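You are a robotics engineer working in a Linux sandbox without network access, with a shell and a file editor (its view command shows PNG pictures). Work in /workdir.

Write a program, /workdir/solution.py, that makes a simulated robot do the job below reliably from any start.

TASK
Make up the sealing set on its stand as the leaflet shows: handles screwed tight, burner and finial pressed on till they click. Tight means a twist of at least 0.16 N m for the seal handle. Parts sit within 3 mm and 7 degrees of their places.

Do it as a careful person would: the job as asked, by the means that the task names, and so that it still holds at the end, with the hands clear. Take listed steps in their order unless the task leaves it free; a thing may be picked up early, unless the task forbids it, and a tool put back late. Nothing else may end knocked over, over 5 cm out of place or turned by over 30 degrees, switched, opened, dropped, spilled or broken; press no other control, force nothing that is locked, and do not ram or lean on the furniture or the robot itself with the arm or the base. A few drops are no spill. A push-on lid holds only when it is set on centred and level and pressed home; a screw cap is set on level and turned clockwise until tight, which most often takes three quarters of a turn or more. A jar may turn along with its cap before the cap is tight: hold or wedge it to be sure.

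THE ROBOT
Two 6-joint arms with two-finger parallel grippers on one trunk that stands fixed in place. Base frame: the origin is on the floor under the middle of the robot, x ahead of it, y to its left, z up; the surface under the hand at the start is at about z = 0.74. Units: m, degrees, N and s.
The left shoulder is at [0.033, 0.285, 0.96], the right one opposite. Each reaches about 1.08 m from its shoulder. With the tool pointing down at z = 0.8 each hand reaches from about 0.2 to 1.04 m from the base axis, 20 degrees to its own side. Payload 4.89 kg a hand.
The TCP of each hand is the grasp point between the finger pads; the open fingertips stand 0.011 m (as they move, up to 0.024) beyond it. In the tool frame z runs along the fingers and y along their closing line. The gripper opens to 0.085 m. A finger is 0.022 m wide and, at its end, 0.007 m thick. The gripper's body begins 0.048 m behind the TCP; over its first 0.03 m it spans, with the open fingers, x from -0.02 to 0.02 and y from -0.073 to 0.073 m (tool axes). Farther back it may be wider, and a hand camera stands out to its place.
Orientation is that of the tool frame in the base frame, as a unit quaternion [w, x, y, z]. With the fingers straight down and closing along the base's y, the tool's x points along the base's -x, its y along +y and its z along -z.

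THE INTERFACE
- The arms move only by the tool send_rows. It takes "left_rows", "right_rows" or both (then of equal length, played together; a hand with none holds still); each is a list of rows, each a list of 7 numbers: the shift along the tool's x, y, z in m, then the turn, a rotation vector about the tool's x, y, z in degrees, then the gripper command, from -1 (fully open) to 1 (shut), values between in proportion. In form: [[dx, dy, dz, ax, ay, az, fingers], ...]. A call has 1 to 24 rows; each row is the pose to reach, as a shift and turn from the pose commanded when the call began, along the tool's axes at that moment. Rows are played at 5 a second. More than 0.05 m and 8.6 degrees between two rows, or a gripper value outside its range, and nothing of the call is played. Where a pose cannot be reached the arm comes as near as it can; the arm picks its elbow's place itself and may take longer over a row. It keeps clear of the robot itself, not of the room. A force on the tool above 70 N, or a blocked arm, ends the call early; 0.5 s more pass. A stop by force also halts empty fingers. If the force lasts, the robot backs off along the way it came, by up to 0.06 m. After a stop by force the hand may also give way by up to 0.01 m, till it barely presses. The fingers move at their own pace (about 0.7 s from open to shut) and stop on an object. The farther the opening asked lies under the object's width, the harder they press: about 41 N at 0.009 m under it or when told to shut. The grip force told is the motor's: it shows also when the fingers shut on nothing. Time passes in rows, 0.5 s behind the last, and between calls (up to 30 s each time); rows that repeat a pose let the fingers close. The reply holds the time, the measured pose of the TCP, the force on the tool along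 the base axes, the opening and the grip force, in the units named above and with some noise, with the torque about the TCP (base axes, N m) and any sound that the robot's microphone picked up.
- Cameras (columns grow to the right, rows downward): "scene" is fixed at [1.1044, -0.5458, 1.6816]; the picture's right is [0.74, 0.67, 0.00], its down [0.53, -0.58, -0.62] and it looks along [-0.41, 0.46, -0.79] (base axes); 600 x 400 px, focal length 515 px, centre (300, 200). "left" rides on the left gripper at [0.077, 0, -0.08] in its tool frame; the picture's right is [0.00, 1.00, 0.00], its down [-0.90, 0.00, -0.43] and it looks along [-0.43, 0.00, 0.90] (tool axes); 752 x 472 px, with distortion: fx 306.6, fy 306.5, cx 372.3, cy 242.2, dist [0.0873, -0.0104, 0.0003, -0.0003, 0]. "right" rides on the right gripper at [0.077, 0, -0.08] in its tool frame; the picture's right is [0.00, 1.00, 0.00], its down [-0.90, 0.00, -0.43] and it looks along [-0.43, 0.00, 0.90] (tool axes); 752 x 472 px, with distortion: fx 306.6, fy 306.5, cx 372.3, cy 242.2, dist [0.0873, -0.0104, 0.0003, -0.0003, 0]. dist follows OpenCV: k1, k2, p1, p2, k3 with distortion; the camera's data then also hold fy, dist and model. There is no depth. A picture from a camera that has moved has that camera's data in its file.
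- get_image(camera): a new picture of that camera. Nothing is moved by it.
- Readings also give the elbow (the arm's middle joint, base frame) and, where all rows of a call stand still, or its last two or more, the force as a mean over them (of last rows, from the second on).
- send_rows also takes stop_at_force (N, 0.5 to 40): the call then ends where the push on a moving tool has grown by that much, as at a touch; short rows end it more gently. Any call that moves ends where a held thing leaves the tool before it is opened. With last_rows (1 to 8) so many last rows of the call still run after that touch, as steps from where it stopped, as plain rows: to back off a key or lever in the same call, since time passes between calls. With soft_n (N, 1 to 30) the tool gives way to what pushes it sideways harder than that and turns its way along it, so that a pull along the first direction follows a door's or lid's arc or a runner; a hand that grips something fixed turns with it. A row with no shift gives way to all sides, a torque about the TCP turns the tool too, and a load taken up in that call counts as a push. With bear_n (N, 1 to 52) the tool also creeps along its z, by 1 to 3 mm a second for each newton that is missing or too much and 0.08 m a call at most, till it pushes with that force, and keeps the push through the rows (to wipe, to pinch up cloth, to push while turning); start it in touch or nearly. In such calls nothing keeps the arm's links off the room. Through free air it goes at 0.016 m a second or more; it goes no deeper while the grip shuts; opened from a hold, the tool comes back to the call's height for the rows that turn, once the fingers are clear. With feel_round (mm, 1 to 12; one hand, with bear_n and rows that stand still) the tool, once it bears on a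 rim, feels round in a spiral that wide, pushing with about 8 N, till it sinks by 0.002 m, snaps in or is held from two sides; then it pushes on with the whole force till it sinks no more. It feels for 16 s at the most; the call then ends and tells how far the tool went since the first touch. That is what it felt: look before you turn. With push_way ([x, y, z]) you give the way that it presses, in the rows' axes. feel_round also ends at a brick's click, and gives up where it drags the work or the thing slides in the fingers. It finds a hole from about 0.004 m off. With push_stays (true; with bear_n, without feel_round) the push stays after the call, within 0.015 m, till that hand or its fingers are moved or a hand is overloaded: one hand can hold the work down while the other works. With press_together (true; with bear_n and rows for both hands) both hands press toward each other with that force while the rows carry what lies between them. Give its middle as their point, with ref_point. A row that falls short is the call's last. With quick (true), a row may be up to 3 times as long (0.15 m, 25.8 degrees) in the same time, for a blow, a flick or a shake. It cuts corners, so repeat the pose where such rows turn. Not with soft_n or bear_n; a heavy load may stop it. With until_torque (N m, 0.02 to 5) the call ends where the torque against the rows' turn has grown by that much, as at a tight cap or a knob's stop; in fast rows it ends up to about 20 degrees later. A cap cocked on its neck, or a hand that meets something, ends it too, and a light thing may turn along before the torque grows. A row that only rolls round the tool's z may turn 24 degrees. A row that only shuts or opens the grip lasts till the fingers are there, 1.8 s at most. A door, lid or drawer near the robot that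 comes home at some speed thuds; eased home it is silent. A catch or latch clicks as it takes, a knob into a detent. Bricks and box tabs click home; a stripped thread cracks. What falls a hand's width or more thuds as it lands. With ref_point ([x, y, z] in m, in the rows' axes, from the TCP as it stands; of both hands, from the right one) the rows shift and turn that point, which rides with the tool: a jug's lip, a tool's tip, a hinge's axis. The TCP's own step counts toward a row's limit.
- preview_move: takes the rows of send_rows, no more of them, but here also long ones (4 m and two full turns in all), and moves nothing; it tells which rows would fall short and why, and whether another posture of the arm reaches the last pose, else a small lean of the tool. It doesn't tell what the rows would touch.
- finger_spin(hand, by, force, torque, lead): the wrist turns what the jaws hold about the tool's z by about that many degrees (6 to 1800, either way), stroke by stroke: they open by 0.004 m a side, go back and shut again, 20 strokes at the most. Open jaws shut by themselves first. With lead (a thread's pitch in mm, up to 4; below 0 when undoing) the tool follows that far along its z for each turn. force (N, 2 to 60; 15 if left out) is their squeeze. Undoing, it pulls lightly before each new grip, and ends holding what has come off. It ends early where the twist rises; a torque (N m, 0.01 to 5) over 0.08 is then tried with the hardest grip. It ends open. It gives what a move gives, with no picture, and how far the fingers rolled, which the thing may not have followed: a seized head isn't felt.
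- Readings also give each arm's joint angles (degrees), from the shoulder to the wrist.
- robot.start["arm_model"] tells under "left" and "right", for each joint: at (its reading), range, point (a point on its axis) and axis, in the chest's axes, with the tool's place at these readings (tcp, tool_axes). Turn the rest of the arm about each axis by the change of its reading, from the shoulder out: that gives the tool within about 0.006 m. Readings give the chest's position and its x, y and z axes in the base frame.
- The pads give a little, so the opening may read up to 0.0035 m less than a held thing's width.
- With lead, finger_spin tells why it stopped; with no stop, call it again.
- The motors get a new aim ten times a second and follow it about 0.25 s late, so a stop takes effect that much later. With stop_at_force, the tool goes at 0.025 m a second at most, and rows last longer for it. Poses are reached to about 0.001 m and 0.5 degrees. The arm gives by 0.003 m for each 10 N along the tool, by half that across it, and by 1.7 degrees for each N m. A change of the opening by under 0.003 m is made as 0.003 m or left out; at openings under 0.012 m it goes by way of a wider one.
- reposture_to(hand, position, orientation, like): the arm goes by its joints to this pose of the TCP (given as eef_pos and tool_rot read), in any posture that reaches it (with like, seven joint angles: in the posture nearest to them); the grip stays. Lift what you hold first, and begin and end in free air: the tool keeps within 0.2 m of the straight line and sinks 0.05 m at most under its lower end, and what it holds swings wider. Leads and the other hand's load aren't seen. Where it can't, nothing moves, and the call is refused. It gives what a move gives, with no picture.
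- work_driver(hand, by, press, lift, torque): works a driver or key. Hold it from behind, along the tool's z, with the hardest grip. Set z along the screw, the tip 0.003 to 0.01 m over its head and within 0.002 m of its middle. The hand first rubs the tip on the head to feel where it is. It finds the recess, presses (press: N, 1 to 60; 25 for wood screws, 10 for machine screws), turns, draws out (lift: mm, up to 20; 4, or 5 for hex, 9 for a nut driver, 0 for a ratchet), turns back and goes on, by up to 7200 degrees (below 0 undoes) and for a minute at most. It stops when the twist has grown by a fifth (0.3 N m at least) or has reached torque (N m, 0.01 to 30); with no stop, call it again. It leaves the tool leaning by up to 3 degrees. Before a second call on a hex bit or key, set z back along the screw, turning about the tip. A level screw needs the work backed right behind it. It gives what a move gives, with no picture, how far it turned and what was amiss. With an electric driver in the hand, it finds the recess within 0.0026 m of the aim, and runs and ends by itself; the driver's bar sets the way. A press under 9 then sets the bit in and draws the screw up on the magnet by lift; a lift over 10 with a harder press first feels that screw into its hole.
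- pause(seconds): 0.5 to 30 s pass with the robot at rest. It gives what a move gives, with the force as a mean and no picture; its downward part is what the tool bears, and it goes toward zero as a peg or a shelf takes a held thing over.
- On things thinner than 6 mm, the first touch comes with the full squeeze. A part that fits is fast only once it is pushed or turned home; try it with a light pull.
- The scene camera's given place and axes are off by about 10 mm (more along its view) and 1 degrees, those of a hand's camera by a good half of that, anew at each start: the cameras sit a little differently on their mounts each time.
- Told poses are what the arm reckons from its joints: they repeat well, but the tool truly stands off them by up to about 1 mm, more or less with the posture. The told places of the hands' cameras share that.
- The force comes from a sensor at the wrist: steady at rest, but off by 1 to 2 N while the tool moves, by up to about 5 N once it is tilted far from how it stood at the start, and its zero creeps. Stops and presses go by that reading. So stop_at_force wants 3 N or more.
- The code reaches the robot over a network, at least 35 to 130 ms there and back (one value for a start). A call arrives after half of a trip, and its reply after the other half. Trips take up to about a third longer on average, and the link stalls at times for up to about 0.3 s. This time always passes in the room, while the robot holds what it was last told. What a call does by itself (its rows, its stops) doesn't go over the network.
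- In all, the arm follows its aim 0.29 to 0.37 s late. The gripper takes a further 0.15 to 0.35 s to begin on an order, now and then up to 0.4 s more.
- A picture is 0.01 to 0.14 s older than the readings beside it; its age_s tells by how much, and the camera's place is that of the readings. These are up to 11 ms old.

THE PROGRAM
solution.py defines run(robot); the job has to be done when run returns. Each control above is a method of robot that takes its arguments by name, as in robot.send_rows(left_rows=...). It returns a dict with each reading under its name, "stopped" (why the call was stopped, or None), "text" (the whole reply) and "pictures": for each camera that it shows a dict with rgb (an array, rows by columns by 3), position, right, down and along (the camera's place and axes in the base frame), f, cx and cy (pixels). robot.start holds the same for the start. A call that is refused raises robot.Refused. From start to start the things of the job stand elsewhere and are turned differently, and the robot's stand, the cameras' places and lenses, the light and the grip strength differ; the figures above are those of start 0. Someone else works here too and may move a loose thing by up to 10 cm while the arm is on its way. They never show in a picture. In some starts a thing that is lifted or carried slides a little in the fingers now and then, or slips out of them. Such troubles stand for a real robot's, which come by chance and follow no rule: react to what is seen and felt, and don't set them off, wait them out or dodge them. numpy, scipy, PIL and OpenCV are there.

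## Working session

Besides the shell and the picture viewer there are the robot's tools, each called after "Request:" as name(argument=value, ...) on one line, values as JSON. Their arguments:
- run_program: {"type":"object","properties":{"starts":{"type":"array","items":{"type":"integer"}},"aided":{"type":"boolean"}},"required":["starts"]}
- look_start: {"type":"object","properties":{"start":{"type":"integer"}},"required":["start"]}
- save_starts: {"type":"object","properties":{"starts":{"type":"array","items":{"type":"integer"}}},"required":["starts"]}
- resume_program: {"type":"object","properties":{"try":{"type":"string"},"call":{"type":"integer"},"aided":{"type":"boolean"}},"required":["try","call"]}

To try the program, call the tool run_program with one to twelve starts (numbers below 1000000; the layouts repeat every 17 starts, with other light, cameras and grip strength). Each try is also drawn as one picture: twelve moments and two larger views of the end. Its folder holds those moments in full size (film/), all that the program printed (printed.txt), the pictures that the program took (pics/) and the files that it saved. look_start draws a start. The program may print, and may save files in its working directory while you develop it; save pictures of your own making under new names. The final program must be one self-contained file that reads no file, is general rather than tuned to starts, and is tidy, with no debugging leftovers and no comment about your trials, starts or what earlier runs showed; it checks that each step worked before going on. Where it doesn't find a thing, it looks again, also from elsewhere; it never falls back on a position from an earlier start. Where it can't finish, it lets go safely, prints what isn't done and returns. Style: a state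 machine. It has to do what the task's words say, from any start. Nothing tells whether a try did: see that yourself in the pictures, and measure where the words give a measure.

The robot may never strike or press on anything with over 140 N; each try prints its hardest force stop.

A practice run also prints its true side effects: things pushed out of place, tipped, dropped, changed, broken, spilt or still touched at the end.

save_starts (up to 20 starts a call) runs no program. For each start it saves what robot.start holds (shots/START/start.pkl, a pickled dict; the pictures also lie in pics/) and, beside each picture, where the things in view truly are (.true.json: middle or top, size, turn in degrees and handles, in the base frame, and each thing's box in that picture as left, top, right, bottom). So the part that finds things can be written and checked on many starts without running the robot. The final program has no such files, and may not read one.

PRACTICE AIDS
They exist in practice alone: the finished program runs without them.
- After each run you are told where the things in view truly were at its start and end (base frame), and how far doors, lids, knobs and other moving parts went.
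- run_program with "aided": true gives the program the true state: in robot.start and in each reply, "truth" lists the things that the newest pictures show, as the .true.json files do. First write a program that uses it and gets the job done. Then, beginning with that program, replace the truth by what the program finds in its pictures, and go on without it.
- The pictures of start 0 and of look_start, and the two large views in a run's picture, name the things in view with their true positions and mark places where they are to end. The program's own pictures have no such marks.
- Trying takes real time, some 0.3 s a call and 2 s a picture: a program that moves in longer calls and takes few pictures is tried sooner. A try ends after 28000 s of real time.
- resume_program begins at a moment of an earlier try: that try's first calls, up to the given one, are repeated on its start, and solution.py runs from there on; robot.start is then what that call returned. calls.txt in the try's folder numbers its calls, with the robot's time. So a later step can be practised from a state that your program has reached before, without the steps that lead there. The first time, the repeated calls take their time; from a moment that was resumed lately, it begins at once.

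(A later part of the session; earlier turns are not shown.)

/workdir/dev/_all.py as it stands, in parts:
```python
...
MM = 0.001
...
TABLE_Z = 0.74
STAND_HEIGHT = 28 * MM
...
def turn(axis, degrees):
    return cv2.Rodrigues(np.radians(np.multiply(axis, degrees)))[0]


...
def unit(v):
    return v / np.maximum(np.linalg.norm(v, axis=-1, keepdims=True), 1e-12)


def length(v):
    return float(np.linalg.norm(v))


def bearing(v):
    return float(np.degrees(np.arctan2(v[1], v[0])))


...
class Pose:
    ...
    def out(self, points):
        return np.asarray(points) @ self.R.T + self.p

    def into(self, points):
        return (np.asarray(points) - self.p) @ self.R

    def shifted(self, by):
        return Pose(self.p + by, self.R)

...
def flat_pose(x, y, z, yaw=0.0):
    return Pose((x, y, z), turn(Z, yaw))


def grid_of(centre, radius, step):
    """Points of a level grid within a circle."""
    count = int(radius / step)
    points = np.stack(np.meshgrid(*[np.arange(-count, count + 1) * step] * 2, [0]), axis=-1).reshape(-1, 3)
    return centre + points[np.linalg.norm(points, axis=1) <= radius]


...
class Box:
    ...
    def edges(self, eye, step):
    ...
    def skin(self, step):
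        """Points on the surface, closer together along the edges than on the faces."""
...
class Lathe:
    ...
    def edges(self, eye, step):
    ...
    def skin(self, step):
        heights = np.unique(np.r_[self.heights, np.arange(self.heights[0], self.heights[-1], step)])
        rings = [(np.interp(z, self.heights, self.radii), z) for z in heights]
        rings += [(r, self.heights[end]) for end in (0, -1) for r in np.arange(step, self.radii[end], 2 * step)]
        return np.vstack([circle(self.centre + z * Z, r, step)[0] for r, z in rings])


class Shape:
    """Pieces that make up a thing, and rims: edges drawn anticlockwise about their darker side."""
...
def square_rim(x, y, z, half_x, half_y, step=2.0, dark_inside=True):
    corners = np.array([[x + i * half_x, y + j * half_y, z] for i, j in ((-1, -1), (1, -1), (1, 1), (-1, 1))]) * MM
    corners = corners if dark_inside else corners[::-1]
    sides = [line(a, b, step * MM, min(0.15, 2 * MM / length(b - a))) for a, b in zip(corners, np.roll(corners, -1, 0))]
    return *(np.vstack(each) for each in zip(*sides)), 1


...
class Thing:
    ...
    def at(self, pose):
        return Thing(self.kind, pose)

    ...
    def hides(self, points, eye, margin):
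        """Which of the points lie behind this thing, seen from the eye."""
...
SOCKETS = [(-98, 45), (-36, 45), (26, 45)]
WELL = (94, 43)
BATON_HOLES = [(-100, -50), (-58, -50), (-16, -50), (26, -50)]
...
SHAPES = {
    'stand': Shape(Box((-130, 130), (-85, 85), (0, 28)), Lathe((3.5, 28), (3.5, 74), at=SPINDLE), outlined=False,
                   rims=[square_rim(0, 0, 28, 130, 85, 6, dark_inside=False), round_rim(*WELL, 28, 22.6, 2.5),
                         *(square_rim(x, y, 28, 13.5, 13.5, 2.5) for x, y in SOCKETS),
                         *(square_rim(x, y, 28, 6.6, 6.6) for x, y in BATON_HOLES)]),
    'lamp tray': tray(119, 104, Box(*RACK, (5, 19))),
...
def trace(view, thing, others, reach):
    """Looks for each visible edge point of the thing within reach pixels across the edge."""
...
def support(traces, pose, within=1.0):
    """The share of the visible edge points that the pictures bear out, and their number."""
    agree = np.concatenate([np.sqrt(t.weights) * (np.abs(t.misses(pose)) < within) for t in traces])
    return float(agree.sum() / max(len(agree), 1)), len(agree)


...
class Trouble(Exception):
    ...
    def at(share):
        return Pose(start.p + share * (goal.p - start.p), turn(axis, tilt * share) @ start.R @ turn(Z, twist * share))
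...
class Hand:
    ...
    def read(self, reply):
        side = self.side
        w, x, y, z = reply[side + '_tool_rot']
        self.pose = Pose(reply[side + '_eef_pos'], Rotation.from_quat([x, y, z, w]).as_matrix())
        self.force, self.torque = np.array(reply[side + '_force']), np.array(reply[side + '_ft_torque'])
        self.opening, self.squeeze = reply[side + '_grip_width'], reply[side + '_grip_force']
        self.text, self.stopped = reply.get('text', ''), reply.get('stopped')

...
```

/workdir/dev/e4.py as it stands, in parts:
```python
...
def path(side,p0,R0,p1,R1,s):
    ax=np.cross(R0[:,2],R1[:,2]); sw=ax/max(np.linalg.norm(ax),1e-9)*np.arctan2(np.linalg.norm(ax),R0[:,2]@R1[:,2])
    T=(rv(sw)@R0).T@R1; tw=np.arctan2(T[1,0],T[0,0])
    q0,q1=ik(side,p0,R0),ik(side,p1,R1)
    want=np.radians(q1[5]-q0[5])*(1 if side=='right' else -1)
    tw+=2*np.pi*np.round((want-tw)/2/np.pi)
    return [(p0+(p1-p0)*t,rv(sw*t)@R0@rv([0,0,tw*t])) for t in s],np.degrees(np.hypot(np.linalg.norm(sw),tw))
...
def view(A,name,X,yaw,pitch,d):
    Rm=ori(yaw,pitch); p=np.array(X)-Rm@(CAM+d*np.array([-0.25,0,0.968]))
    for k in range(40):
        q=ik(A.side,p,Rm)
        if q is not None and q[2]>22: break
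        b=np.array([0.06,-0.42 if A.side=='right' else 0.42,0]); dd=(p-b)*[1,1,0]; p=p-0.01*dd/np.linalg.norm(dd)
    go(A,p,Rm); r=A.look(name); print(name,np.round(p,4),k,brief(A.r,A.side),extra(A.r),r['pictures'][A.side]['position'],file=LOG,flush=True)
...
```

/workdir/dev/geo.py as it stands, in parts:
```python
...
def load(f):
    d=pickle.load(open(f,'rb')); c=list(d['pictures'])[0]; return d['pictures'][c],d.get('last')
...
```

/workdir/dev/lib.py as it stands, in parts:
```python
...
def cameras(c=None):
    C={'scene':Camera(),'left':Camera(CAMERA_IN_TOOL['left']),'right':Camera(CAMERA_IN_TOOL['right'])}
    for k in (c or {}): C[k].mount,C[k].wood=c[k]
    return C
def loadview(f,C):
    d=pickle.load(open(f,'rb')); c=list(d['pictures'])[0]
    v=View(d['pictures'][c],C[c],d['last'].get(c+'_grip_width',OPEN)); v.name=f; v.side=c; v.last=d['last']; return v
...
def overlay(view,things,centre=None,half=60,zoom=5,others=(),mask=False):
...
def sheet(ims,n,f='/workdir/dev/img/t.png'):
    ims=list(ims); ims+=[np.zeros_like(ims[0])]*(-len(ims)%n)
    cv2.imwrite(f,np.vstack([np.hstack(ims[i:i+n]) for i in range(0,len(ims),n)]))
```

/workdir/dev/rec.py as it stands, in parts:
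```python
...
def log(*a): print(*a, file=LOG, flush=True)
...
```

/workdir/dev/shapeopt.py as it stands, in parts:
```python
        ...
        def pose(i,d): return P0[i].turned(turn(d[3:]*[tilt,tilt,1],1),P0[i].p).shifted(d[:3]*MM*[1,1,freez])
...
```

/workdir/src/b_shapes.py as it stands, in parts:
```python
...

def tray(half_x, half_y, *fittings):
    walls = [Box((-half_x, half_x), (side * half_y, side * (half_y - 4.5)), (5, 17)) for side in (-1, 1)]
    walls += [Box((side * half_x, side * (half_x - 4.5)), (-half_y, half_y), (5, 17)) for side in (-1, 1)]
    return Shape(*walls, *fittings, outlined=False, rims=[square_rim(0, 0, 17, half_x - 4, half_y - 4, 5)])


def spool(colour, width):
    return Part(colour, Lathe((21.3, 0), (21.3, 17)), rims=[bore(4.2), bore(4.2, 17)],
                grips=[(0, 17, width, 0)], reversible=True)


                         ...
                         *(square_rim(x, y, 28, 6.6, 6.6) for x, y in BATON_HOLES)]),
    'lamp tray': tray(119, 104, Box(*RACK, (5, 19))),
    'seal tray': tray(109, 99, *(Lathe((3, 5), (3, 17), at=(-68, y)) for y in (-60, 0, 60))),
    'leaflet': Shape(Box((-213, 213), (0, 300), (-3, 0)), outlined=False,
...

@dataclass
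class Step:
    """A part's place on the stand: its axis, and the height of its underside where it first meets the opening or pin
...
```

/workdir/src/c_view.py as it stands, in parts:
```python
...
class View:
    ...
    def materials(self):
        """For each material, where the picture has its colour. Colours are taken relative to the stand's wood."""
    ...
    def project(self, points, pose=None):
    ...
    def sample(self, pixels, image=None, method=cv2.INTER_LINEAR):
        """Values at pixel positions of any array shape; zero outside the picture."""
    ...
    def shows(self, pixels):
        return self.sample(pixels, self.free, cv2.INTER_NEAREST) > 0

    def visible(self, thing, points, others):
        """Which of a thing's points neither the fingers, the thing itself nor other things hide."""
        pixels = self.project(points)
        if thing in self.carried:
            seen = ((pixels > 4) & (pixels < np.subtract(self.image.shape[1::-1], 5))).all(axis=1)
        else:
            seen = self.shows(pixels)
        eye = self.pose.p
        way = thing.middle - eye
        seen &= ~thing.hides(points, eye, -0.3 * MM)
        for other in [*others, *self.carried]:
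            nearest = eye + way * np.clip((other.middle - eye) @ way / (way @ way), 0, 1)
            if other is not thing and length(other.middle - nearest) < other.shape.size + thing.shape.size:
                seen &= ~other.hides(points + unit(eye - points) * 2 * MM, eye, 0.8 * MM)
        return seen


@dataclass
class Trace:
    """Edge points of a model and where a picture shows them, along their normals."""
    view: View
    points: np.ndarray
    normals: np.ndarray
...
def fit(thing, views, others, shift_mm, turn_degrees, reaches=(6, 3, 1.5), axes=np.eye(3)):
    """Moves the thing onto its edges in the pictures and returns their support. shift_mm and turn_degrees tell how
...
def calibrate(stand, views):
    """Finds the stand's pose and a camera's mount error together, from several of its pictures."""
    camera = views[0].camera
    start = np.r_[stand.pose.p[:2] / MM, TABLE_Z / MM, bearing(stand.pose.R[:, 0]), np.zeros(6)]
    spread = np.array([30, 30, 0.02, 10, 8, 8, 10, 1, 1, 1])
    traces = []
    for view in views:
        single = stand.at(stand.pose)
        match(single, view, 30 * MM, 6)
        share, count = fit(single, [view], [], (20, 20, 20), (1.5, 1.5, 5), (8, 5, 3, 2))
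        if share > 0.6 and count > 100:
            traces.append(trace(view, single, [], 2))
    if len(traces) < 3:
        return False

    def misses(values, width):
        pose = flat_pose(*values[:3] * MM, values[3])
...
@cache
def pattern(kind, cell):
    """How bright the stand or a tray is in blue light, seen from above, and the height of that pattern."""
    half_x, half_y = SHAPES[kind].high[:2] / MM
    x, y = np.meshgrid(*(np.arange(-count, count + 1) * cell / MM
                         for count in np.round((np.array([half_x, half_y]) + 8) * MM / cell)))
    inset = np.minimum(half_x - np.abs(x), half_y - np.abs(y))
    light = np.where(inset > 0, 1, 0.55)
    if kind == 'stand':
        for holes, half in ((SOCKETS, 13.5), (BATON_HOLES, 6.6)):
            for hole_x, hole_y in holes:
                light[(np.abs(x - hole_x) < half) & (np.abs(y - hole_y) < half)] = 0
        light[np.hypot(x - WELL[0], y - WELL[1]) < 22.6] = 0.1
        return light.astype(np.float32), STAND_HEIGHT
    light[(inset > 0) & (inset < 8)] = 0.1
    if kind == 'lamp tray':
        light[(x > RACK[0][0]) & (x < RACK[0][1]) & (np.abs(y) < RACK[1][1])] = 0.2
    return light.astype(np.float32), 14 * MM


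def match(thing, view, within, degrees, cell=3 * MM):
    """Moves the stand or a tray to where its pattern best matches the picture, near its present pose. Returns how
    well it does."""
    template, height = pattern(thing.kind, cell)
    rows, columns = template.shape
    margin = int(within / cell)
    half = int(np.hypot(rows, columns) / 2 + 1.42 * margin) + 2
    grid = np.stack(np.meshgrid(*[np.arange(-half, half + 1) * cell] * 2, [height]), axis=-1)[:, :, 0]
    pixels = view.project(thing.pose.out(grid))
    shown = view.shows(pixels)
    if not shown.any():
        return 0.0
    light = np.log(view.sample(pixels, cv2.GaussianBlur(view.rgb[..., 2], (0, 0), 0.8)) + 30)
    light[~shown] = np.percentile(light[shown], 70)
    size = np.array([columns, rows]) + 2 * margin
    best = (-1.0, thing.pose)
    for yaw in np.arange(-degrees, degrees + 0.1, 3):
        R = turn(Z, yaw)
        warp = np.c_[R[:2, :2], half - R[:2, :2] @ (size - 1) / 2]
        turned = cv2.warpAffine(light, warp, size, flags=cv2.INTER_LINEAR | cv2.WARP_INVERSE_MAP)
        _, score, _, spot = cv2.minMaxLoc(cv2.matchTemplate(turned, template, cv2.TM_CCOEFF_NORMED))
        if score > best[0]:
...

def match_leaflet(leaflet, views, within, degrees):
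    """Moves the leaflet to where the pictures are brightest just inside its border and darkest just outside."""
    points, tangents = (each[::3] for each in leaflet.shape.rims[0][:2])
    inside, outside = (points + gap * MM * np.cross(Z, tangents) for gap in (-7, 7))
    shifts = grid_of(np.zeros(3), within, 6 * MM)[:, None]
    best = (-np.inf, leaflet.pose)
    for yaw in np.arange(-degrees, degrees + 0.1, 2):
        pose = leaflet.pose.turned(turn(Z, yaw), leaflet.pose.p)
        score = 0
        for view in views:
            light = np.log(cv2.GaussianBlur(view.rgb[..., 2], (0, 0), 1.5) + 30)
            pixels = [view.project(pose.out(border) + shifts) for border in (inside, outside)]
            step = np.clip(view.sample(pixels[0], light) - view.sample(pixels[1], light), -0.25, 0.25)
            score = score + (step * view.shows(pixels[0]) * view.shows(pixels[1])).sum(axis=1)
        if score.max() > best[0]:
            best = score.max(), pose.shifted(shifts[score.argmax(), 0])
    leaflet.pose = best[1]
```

```bash
cd /workdir && python - <<'E'
import re
s=open('src/c_view.py').read()
i=s.index('@cache\ndef pattern')
j=s.index('def match_leaflet')
new='''@cache
def pattern(kind, cell):
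    """The stand's brightness or a tray's orange rim as seen from above, and the height of that pattern."""
    half_x, half_y = SHAPES[kind].high[:2] / MM
    x, y = np.meshgrid(*(np.arange(-count, count + 1) * cell / MM
                         for count in np.round((np.array([half_x, half_y]) + 10) * MM / cell)))
    inset = np.minimum(half_x - np.abs(x), half_y - np.abs(y))
    if kind != 'stand':
        return np.exp(-0.5 * ((inset - 3) / 3.5) ** 2).astype(np.float32), 14 * MM
    light = np.where(inset > 0, 1, 0.55)
    for holes, half in ((SOCKETS, 13.5), (BATON_HOLES, 6.6)):
        for hole_x, hole_y in holes:
            light[(np.abs(x - hole_x) < half) & (np.abs(y - hole_y) < half)] = 0
    light[np.hypot(x - WELL[0], y - WELL[1]) < 22.6] = 0.1
    return light.astype(np.float32), STAND_HEIGHT


def from_above(view, kind, grid, cell):
    """What pattern() stands for, at the points of a level grid, and which of them the picture shows."""
    pixels = view.project(grid)
    shown = view.shows(pixels)
    red, _, blue = np.log(view.sample(pixels, cv2.GaussianBlur(view.rgb, (0, 0), 0.8)) + 30).transpose(2, 0, 1)
    if kind == 'stand':
        return blue, shown
    width = 2 * int(9 * MM / cell) + 1
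    return np.minimum(cv2.morphologyEx(red - blue, cv2.MORPH_TOPHAT, np.ones((width, width), np.uint8)), 0.25), shown


def match(thing, views, within, degrees, cell=3 * MM):
    """Moves the stand or a tray to where its pattern best matches the pictures, near its present pose. Returns how
    well it does."""
    template, height = pattern(thing.kind, cell)
    rows, columns = template.shape
    margin = int(within / cell)
    half = int(np.hypot(rows, columns) / 2 + 1.42 * margin) + 2
    grid = np.stack(np.meshgrid(*[np.arange(-half, half + 1) * cell] * 2, [height]), axis=-1)[:, :, 0]
    values, shown = map(np.array, zip(*(from_above(view, thing.kind, thing.pose.out(grid), cell) for view in views)))
    if not shown.any():
        return 0.0
    above = ((values * shown).sum(axis=0) / np.maximum(shown.sum(axis=0), 1)).astype(np.float32)
    above[~shown.any(axis=0)] = np.percentile(values[shown], 70)
    size = np.array([columns, rows]) + 2 * margin
    best = (-1.0, thing.pose)
    for yaw in np.arange(-degrees, degrees + 0.1, 3):
        R = turn(Z, yaw)
        warp = np.c_[R[:2, :2], half - R[:2, :2] @ (size - 1) / 2]
        turned = cv2.warpAffine(above, warp, size, flags=cv2.INTER_LINEAR | cv2.WARP_INVERSE_MAP)
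        _, score, _, spot = cv2.minMaxLoc(cv2.matchTemplate(turned, template, cv2.TM_CCOEFF_NORMED))
        if score > best[0]:
            best = score, thing.pose @ Pose(R @ np.r_[np.subtract(spot, margin) * cell, 0], R)
    thing.pose = best[1]
    return best[0]


'''
s=s[:i]+new+s[j:]
s=s.replace("match(single, view, 30 * MM, 6)","match(single, [view], 30 * MM, 6)")
open('src/c_view.py','w').write(s)
E
cat > dev/t_tray.py <<'E'
import sys; sys.path.insert(0,'/workdir/dev')
from lib import *
cal=pickle.load(open('dev/cal2.pkl','rb')); ims=[]
for s in cal:
    C=cameras(cal[s][0]); S=Thing('stand',Pose(*cal[s][1]['stand'])); row=[]
    for k,m,n in (('lamp tray',1,'L'),('seal tray',-1,'R')):
        V=[loadview(f'runs/007_start{s}/{n}{i}.pkl',C) for i in range(3)]
        t=Thing(k,flat_pose(*S.pose.p+[0,m*.3,0])); t0=time.time()
        q=match(t,V,.2,45); p0=t.pose; f=fit(t,V,[],(3,3,0),(0,0,1.5),(4,2.5,1.5))
        one=t.at(flat_pose(*S.pose.p+[0,m*.3,0])); q1=match(one,V[:1],.2,45)
        row+=[round(q,2),round(q1,2),round(f[0],2),(t.pose.p-p0.p)[:2]*1000,(t.pose.p-S.pose.p)[:2]*1000,round(bearing(t.pose.R[:,0]))]
        cal[s][1][k]=(t.pose.p,t.pose.R)
        if s in (2,6): ims.append(overlay(V[2],[t],t.pose.p,150,3))
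    print(s,*row,round(time.time()-t0,1))
pickle.dump(cal,open('dev/cal2.pkl','wb')); sheet(ims,2)
E
python dev/t_tray.py
```

```text
0 0.65 0.69 0.51 [-0.27  0.24] [-41.88 277.46] -5 0.85 0.83 0.52 [-0.14 -0.81] [ -36.88 -256.82] -3 0.1
1 0.67 0.64 0.54 [1.63 0.38] [-22.37 258.38] 1 0.8 0.79 0.68 [ 0.12 -0.43] [  -1.13 -276.46] 2 0.1
2 0.67 0.67 0.82 [1.64 0.57] [ 52.41 265.25] -13 0.8 0.74 0.49 [-0.75 -0.81] [ -56.13 -258.37] -13 0.1
4 0.64 0.65 0.59 [0.28 0.33] [ 38.48 273.02] -10 0.8 0.81 0.55 [ 0.09 -1.81] [ -44.18 -255.31] -10 0.1
5 0.63 0.52 0.72 [-1.05 -0.89] [-97.27 275.59] 11 0.77 0.74 0.71 [-0.54  0.81] [  12.95 -247.25] 11 0.1
6 0.68 0.71 0.53 [ 1.11 -1.02] [ 31.96 270.95] -11 0.8 0.78 0.69 [-1.17  0.73] [ -59.49 -256.2 ] -11 0.1
8 0.59 0.54 0.47 [0.26 0.91] [-135.52  239.68] 15 0.82 0.8 0.75 [-1.27 -0.74] [   7.   -273.68] 15 0.1
9 0.58 0.51 0.46 [0.05 1.52] [-99.9 295.6] 11 0.8 0.76 0.82 [-0.18  0.45] [   6.02 -227.69] 10 0.1
11 0.69 0.53 0.57 [0.31 1.11] [-62.69 283.11] 0 0.86 0.85 0.41 [0.48 0.37] [ -53.52 -251.63] 0 0.1
12 0.72 0.73 0.68 [-0.08  0.08] [ 16.41 256.11] -7 0.83 0.88 0.5 [-0.9   1.12] [ -40.65 -262.21] -9 0.1
14 0.69 0.68 0.56 [ 0.   -0.06] [-12.   269.94] 0 0.82 0.76 0.65 [ 0.29 -1.1 ] [   0.29 -265.1 ] 0 0.1
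16 0.71 0.53 0.78 [0.2 1.5] [-75.11 251.76] 12 0.83 0.85 0.6 [1.09 0.84] [  40.74 -269.26] 12 0.1
```

View /workdir/dev/img/t.png

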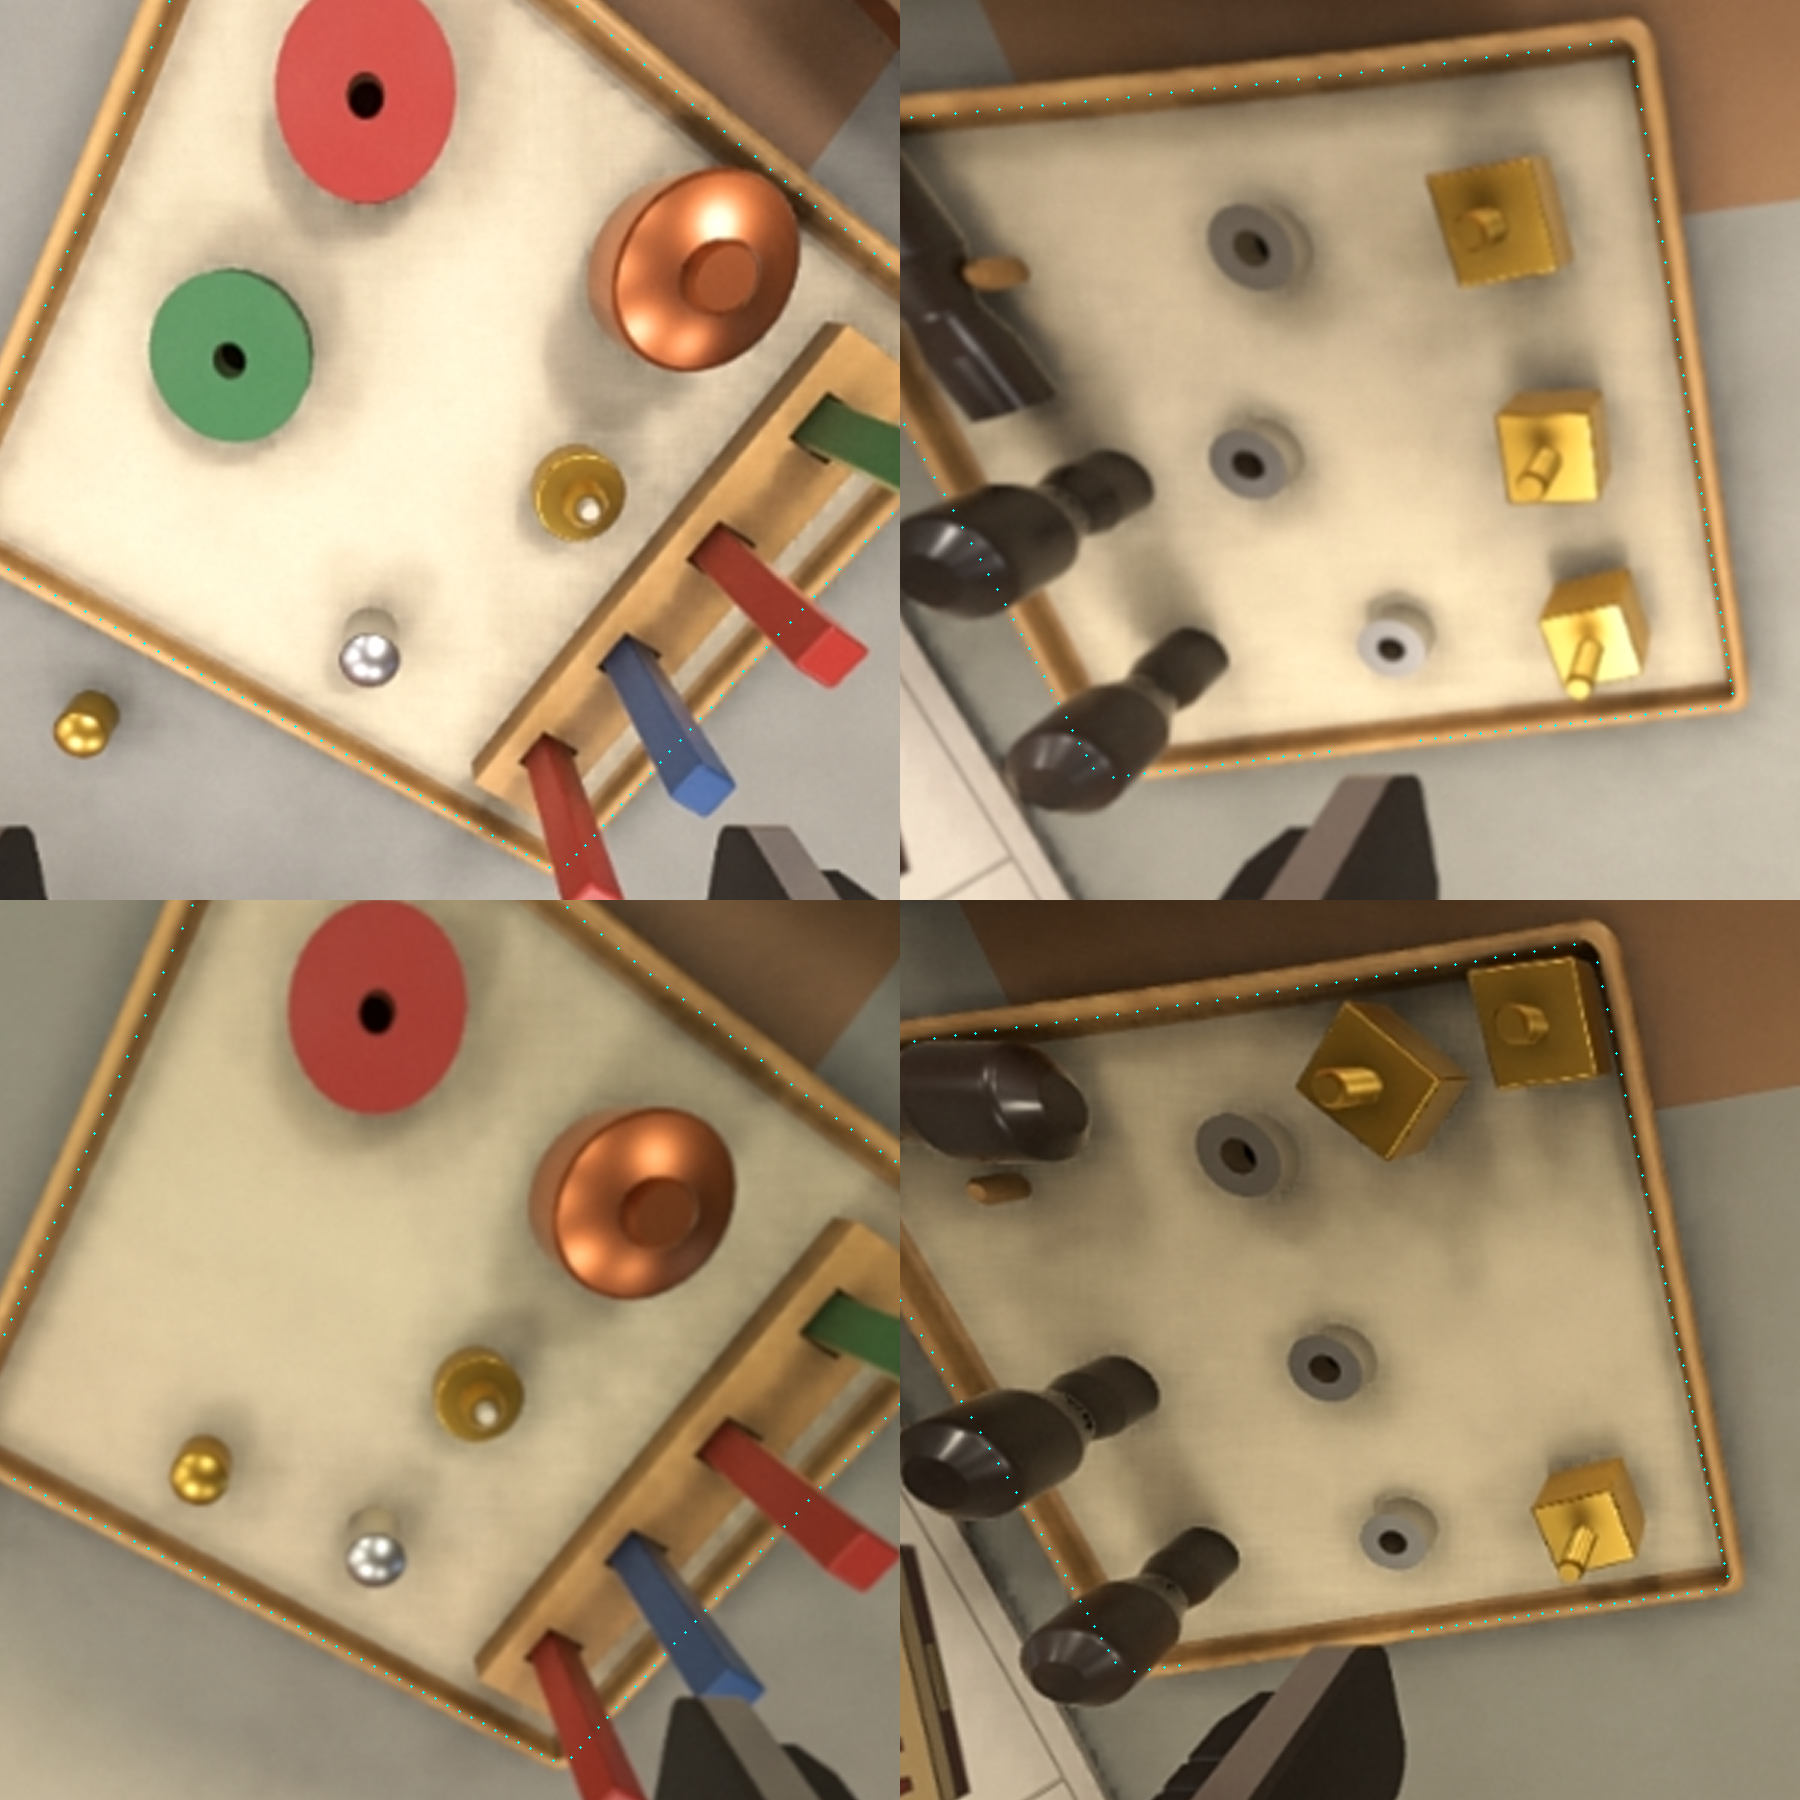

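```bash
cd /workdir && cat > dev/t_tray2.py <<'E'
import sys; sys.path.insert(0,'/workdir/dev')
from lib import *
cal=pickle.load(open('dev/cal2.pkl','rb')); ims=[]
for k,n in (('lamp tray','L'),('seal tray','R')):
  for s in (0,2,6,9,12,16):
    C=cameras(cal[s][0]); t=Thing(k,Pose(*cal[s][1][k])); hx,hy=t.shape.high[:2]/MM
    rows=[]
    for ax,sg in ((0,-1),(0,1),(1,-1),(1,1)):
        col=[]
        for i in range(3):
            v=loadview(f'runs/007_start{s}/{n}{i}.pkl',C)
            u=sg*((hx,hy)[ax]+np.arange(-15,10,.125)); w=np.arange(-80,80,2.)
            g=np.zeros((len(w),len(u),3)); g[...,ax]=u; g[...,1-ax]=w[:,None]; g[...,2]=17
            px=v.project(t.pose.out(g*MM)); pr=np.median(v.sample(px,method=cv2.INTER_CUBIC),0)
            col.append(np.tile(pr[None,:,::-1],(22,1,1)))
        im=np.vstack(col+[col[0][:4]*0]).clip(0,255).astype(np.uint8).copy(); im[::3,120]=(255,255,0); im[::3,88]=(255,255,0); im[:,0]=0; rows.append(im)
    ims.append(np.hstack(rows))
sheet(ims,1)
E
python dev/t_tray2.py
```

```text
(no output)
```

View /workdir/dev/img/t.png

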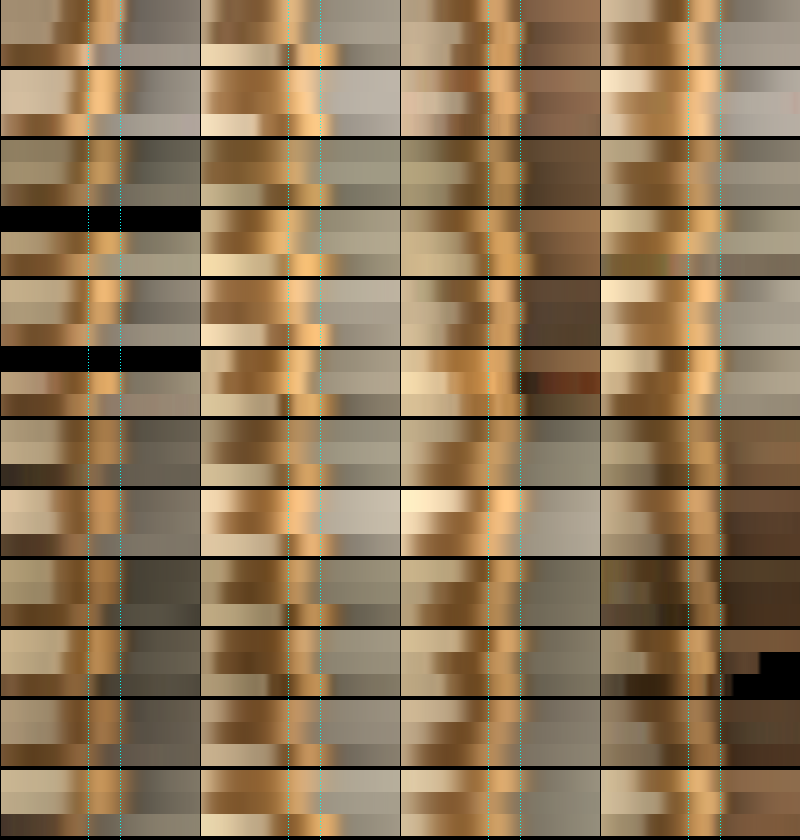

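```bash
cd /workdir && cat > dev/t_tray3.py <<'E'
import sys; sys.path.insert(0,'/workdir/dev')
from lib import *
cal=pickle.load(open('dev/cal2.pkl','rb'))
for k,n in (('lamp tray','L'),('seal tray','R')):
  D=[]
  for s in cal:
    C=cameras(cal[s][0]); D.append((s,[loadview(f'runs/007_start{s}/{n}{i}.pkl',C) for i in range(7)]))
  hx,hy=SHAPES[k].high[:2]/MM
  for name,dark,ins in (('inner',True,4),('outer',False,0)):
    res=[]
    for s,V in D:
        pose=Pose(*cal[s][1][k]); par=np.array([0,0,0,hx-ins,hy-ins,14.5])
        for reach in (2.5,1.5,1.5):
            SHAPES['x']=Shape(Box((-1,1),(-1,1),(0,1)),outlined=False,rims=[square_rim(0,0,par[5],par[3],par[4],4,dark)])
            P=lambda q:pose@flat_pose(q[0]*MM,q[1]*MM,0,q[2])
            t=Thing('x',P(par)); T=[a for v in V for a in [trace(v,t,[],reach)] if len(a.points)]; p0=par.copy()
            f=lambda q:np.concatenate([((a.view.project(P(q).out(a.points*q[3:]/p0[3:]))-a.found)*a.normals).sum(1)*a.weights for a in T])
            par=least_squares(f,par,loss='cauchy',f_scale=.4).x
        res.append(np.r_[par[3:],support(T,P(par))[0]])
    print(k,name,np.median(res,0),np.std(res,0))
E
python dev/t_tray3.py
```

```text
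lamp tray inner [115.75 100.73  12.82   0.84] [0.13 0.09 0.59 0.05]
lamp tray outer [119.61 104.59  13.23   0.91] [0.24 0.1  0.67 0.07]
seal tray inner [105.73  95.7   12.87   0.87] [0.18 0.09 0.39 0.03]
seal tray outer [109.65  99.67  13.2    0.89] [0.18 0.1  0.21 0.04]
```

```bash
cd /workdir && python - <<'E'
s=open('src/b_shapes.py').read()
i=s.index('def tray(');j=s.index('def spool(')
s=s[:i]+'''def tray(half_x, half_y, *fittings):
    walls = [Box((-half_x, half_x), (side * half_y, side * (half_y - 4)), (5, 13)) for side in (-1, 1)]
    walls += [Box((side * half_x, side * (half_x - 4)), (-half_y, half_y), (5, 13)) for side in (-1, 1)]
    return Shape(*walls, *fittings, outlined=False,
                 rims=[square_rim(0, 0, 13, half_x - 4.2, half_y - 4.2, 6),
                       square_rim(0, 0, 13, half_x - 0.3, half_y - 0.3, 6, dark_inside=False)])


'''+s[j:]
s=s.replace("tray(119, 104,","tray(120, 105,").replace("tray(109, 99,","tray(110, 100,")
open('src/b_shapes.py','w').write(s)
s=open('src/c_view.py').read()
s=s.replace("np.float32), 14 * MM","np.float32), 11 * MM")
s+='''

@cache
def resting_poses(kind, lying):
    """The ways in which a part can stand (or else lie) on the plane z = 0, with its middle over the origin."""
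    shape = SHAPES[kind]
    poses = []
    for tilt in shape.tilts[1:] if lying else (0,):
        if tilt % 180:
            yaws = np.arange(0, 180 if shape.reversible else 360, 180 / round(shape.size / MM * 0.7))
        else:
            yaws = np.arange(0, 90, 10) if shape.square else (0,)
        for yaw in yaws:
            R = turn(Z, yaw) @ turn(Y, tilt)
            poses.append(Pose(-(R @ shape.middle) * [1, 1, 0] - (shape.skin @ R[2]).min() * Z, R))
    return poses


def coloured(view, points, material):
    """For points in space: whether the picture shows each, and how much it has the material's colour there."""
    pixels = view.project(points)
    shown = view.shows(pixels)
    return shown, view.sample(pixels, view.materials[material]) / 255 * shown


def guesses(kind, views, spots, lying):
    """Poses of a part on the spots at which the pictures have its colour and its outline, the best first."""
    shape, found = SHAPES[kind], []
    core = np.outer([0.25, 0.5, 0.75], Z * shape.height)
    for pose in resting_poses(kind, lying):
        shown, colour = np.sum([coloured(view, spots[:, None] + pose.out(core), shape.material) for view in views], 0)
        likely = spots[colour.sum(axis=1) > 0.55 * np.maximum(shown.sum(axis=1), 3)]
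        tiles = np.floor(likely / (40 * MM)) @ [1e6, 1e3, 1]
        for tile in np.unique(tiles):
            near = likely[tiles == tile]
            thing = Thing(kind, pose.shifted(near.mean(axis=0)))
            score, count = 0, 0
            for view in views:
                if view.shows(view.project(thing.middle)):
                    points, tangents, _ = (each[::2] for each in thing.edges(view.pose.p))
                    dx, dy = unit(view.project(points + 0.1 * MM * tangents) - view.project(points)).T
                    grain = view.sample(view.project(points + (near - near.mean(axis=0))[:, None]), view.grain)
                    score = score + (grain * np.c_[dy * dy - dx * dx, -2 * dx * dy]).sum(axis=2).mean(axis=1)
                    count += 1
            if count and score.max() > 0.2 * count:
                found.append((score.max() / (count + 0.3), thing.at(pose.shifted(near[score.argmax()]))))
    found.sort(key=lambda entry: -entry[0])
    return found


def likeness(thing, views, others):
    """How well the pictures bear out a part, by its edges and its colour: from 0 to 1, or None if they hide it."""
    traces = [trace(view, thing, others, 1.5) for view in views]
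    whole = len(thing.edges(views[0].pose.p)[0])
    traces = [t for t in traces if len(t.points) > 0.3 * whole]
    if not traces:
        return None
    inner = thing.pose.out(thing.shape.skin[::7] * 0.7 + thing.shape.middle * 0.3)
    colours = []
    for t in traces:
        open_to_view = ~np.any([other.hides(inner, t.view.pose.p, MM) for other in t.view.before(thing, others)], 0)
        shown, colour = coloured(t.view, inner, thing.shape.material)
        colours.append(colour[shown & open_to_view])
    colours = np.concatenate(colours)
    return support(traces, thing.pose)[0] * min(colours.sum() / max(len(colours), 1) / 0.7, 1)
'''
old=s[s.index("        eye = self.pose.p\n        way = thing.middle - eye"):s.index("@dataclass\nclass Trace")]
new='''        eye = self.pose.p
        seen &= ~thing.hides(points, eye, -0.3 * MM)
        for other in self.before(thing, others):
            seen &= ~other.hides(points + unit(eye - points) * 2 * MM, eye, 0.8 * MM)
        return seen

    def before(self, thing, others):
        """The things that may stand between the camera and a thing."""
        eye, way = self.pose.p, thing.middle - self.pose.p
        return [other for other in [*others, *self.carried] if other is not thing
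                and length(other.middle - eye - way * np.clip((other.middle - eye) @ way / (way @ way), 0, 1))
                < other.shape.size + thing.shape.size]


'''
s=s.replace(old,new)
open('src/c_view.py','w').write(s)
E
python dev/t_tray.py | cut -c1-120 | head -3
cat > dev/t_search.py <<'E'
import sys; sys.path.insert(0,'/workdir/dev')
from lib import *
cal=pickle.load(open('dev/cal2.pkl','rb'))
KINDS=[k for k,v in SHAPES.items() if isinstance(v,Part)]
for s in map(int,sys.argv[1:]):
    C=cameras(cal[s][0]); F=[Thing(k,Pose(*cal[s][1][k])) for k in ('stand','lamp tray','seal tray')]
    for tray,n in ((F[1],'L'),(F[2],'R')):
        V=[loadview(f'runs/007_start{s}/{n}{i}.pkl',C) for i in range(3)]
        G=grid_of(tray.pose.p,.24,2*MM)
        for f,h in zip(F,(28,5,5)):
            G[(np.abs(f.pose.into(G)[:,:2])<f.shape.high[:2]).all(1),2]=TABLE_Z+h*MM
        for k in KINDS:
            t0=time.time(); g=guesses(k,V,G,False); t1=time.time()-t0; row=[]
            for sc,t in g[:40]:
                if any(length(t.middle-o.middle)<8*MM for _,_,o in row): continue
                fit(t,V,F,(2,2,0),(0,0,5*t.shape.square),(3,2,1.5)); row.append((sc,likeness(t,V,F) or 0,t))
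                if len(row)>=6: break
            print(s,n,k,'%.1fs'%t1,len(g),' '.join('%.2f/%.2f'%r[:2] for r in row))
E
python dev/t_search.py 0 6
```

```text
0 0.67 0.71 0.92 [-0.55  0.37] [-42.16 277.59] -5 0.85 0.84 0.91 [-0.25 -0.59] [ -37.   -256.61] -3 0.1
1 0.68 0.63 0.97 [-1.12  0.39] [-22.12 258.39] 1 0.79 0.79 0.97 [ 1.09 -0.49] [  -0.16 -276.52] 1 0.1
2 0.69 0.66 0.95 [0.3  1.17] [ 54.   265.22] -13 0.8 0.75 0.89 [-0.73 -0.57] [ -56.12 -258.13] -13 0.1Traceback (most recent call last):
  File "/workdir/dev/t_search.py", line 13, in <module>
    t0=time.time(); g=guesses(k,V,G,False); t1=time.time()-t0; row=[]
                      ~~~~~~~^^^^^^^^^^^^^
  File "/workdir/dev/_all.py", line 764, in guesses
    if view.shows(view.project(thing.middle)):
       ~~~~~~~~~~^^^^^^^^^^^^^^^^^^^^^^^^^^^^
  File "/workdir/dev/_all.py", line 522, in shows
    return self.sample(pixels, self.free, cv2.INTER_NEAREST) > 0
           ~~~~~~~~~~~^^^^^^^^^^^^^^^^^^^^^^^^^^^^^^^^^^^^^^
  File "/workdir/dev/_all.py", line 519, in sample
    return values[:len(flat)].reshape(*pixels.shape[:-1], *image.shape[2:])
           ~~~~~~~~~~~~~~~~~~~~~~~~~~^^^^^^^^^^^^^^^^^^^^^^^^^^^^^^^^^^^^^^
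TypeError: reshape() takes exactly 1 argument (0 given)
```

```bash
cd /workdir && sed -i 's/return values\[:len(flat)\].reshape(\*pixels.shape\[:-1\], \*image.shape\[2:\])/return values[:len(flat)].reshape(pixels.shape[:-1] + image.shape[2:])/' src/c_view.py && python dev/t_search.py 0 6
```

```text
0 L die 0.4s 14 0.23/0.28 0.20/0.27
0 L ferrule 0.1s 6 0.44/0.61 0.26/0.11 0.20/0.56 0.19/0.06 0.19/0.38 0.17/0.50
0 L handle 0.0s 0 
0 L lamp 0.0s 4 0.75/0.91 0.20/0.36 0.17/0.04
0 L burner 0.0s 4 0.57/0.91 0.43/0.49 0.19/0.44
0 L snuffer 0.1s 4 0.57/0.89 0.33/0.30 0.20/0.54 0.19/0.23
0 L green spool 0.0s 3 0.81/0.99 0.20/0.07
0 L red spool 0.0s 3 0.86/0.98 0.22/0.03 0.18/0.25
0 L finial 0.0s 4 0.72/0.99 0.46/0.66
0 L red baton 0.3s 33 0.47/0.89 0.46/0.69 0.44/0.88
0 L green baton 0.2s 9 0.46/0.80
0 L blue baton 0.2s 17 0.59/0.72
0 R die 0.5s 36 0.55/0.90 0.54/0.78 0.54/0.83
0 R ferrule 0.1s 12 0.72/0.84 0.66/0.76 0.61/0.78 0.33/0.21 0.22/0.23 0.20/0.21
0 R handle 0.1s 7 0.59/0.76 0.59/0.68 0.28/0.44 0.26/0.39 0.24/0.35 0.19/0.41
0 R lamp 0.0s 0 
0 R burner 0.0s 6 0.32/0.42 0.32/0.51 0.30/0.45 0.22/0.41 0.19/0.36
0 R snuffer 0.1s 20 0.59/0.60 0.53/0.55 0.39/0.40 0.32/0.48 0.30/0.39 0.29/0.36
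0 R green spool 0.0s 0 
0 R red spool 0.0s 1 0.22/0.04
0 R finial 0.0s 8 0.34/0.55 0.34/0.43 0.34/0.50 0.31/0.45 0.27/0.56
0 R red baton 0.2s 5 0.18/0.03
0 R green baton 0.2s 0 
0 R blue baton 0.2s 0 
6 L die 0.3s 2 0.16/0.17
6 L ferrule 0.1s 7 0.32/0.00 0.32/0.46 0.28/0.24 0.20/0.26 0.15/0.17
6 L handle 0.0s 2 0.27/0.31
6 L lamp 0.0s 2 0.74/0.88 0.22/0.30
6 L burner 0.0s 3 0.52/0.87 0.39/0.47
6 L snuffer 0.1s 16 0.53/0.86 0.40/0.34 0.39/0.34 0.29/0.28 0.28/0.22 0.22/0.31
6 L green spool 0.0s 1 0.74/1.00
6 L red spool 0.0s 4 0.85/0.98 0.34/0.29
6 L finial 0.0s 3 0.66/0.96 0.52/0.70
6 L red baton 0.3s 21 0.51/0.72 0.41/0.80 0.37/0.42
6 L green baton 0.2s 6 0.40/0.72
6 L blue baton 0.2s 18 0.50/0.94
6 R die 0.5s 38 0.62/0.96 0.55/0.94 0.54/0.93 0.21/0.49 0.20/0.45 0.19/0.49
6 R ferrule 0.1s 9 0.78/0.96 0.75/0.96 0.62/0.93 0.27/0.33 0.24/0.23 0.21/0.25
6 R handle 0.1s 8 0.69/0.94 0.60/0.93 0.26/0.28 0.24/0.28 0.23/0.46 0.23/0.36
6 R lamp 0.0s 0 
6 R burner 0.0s 7 0.32/0.55 0.32/0.52 0.30/0.49 0.27/0.54
6 R snuffer 0.1s 19 0.57/0.64 0.53/0.63 0.41/0.45 0.34/0.15 0.31/0.33 0.31/0.49
6 R green spool 0.0s 0 
6 R red spool 0.0s 0 
6 R finial 0.0s 8 0.39/0.61 0.28/0.48 0.28/0.50 0.28/0.39 0.25/0.60 0.19/0.53
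6 R red baton 0.2s 0 
6 R green baton 0.2s 0 
6 R blue baton 0.2s 0 
```

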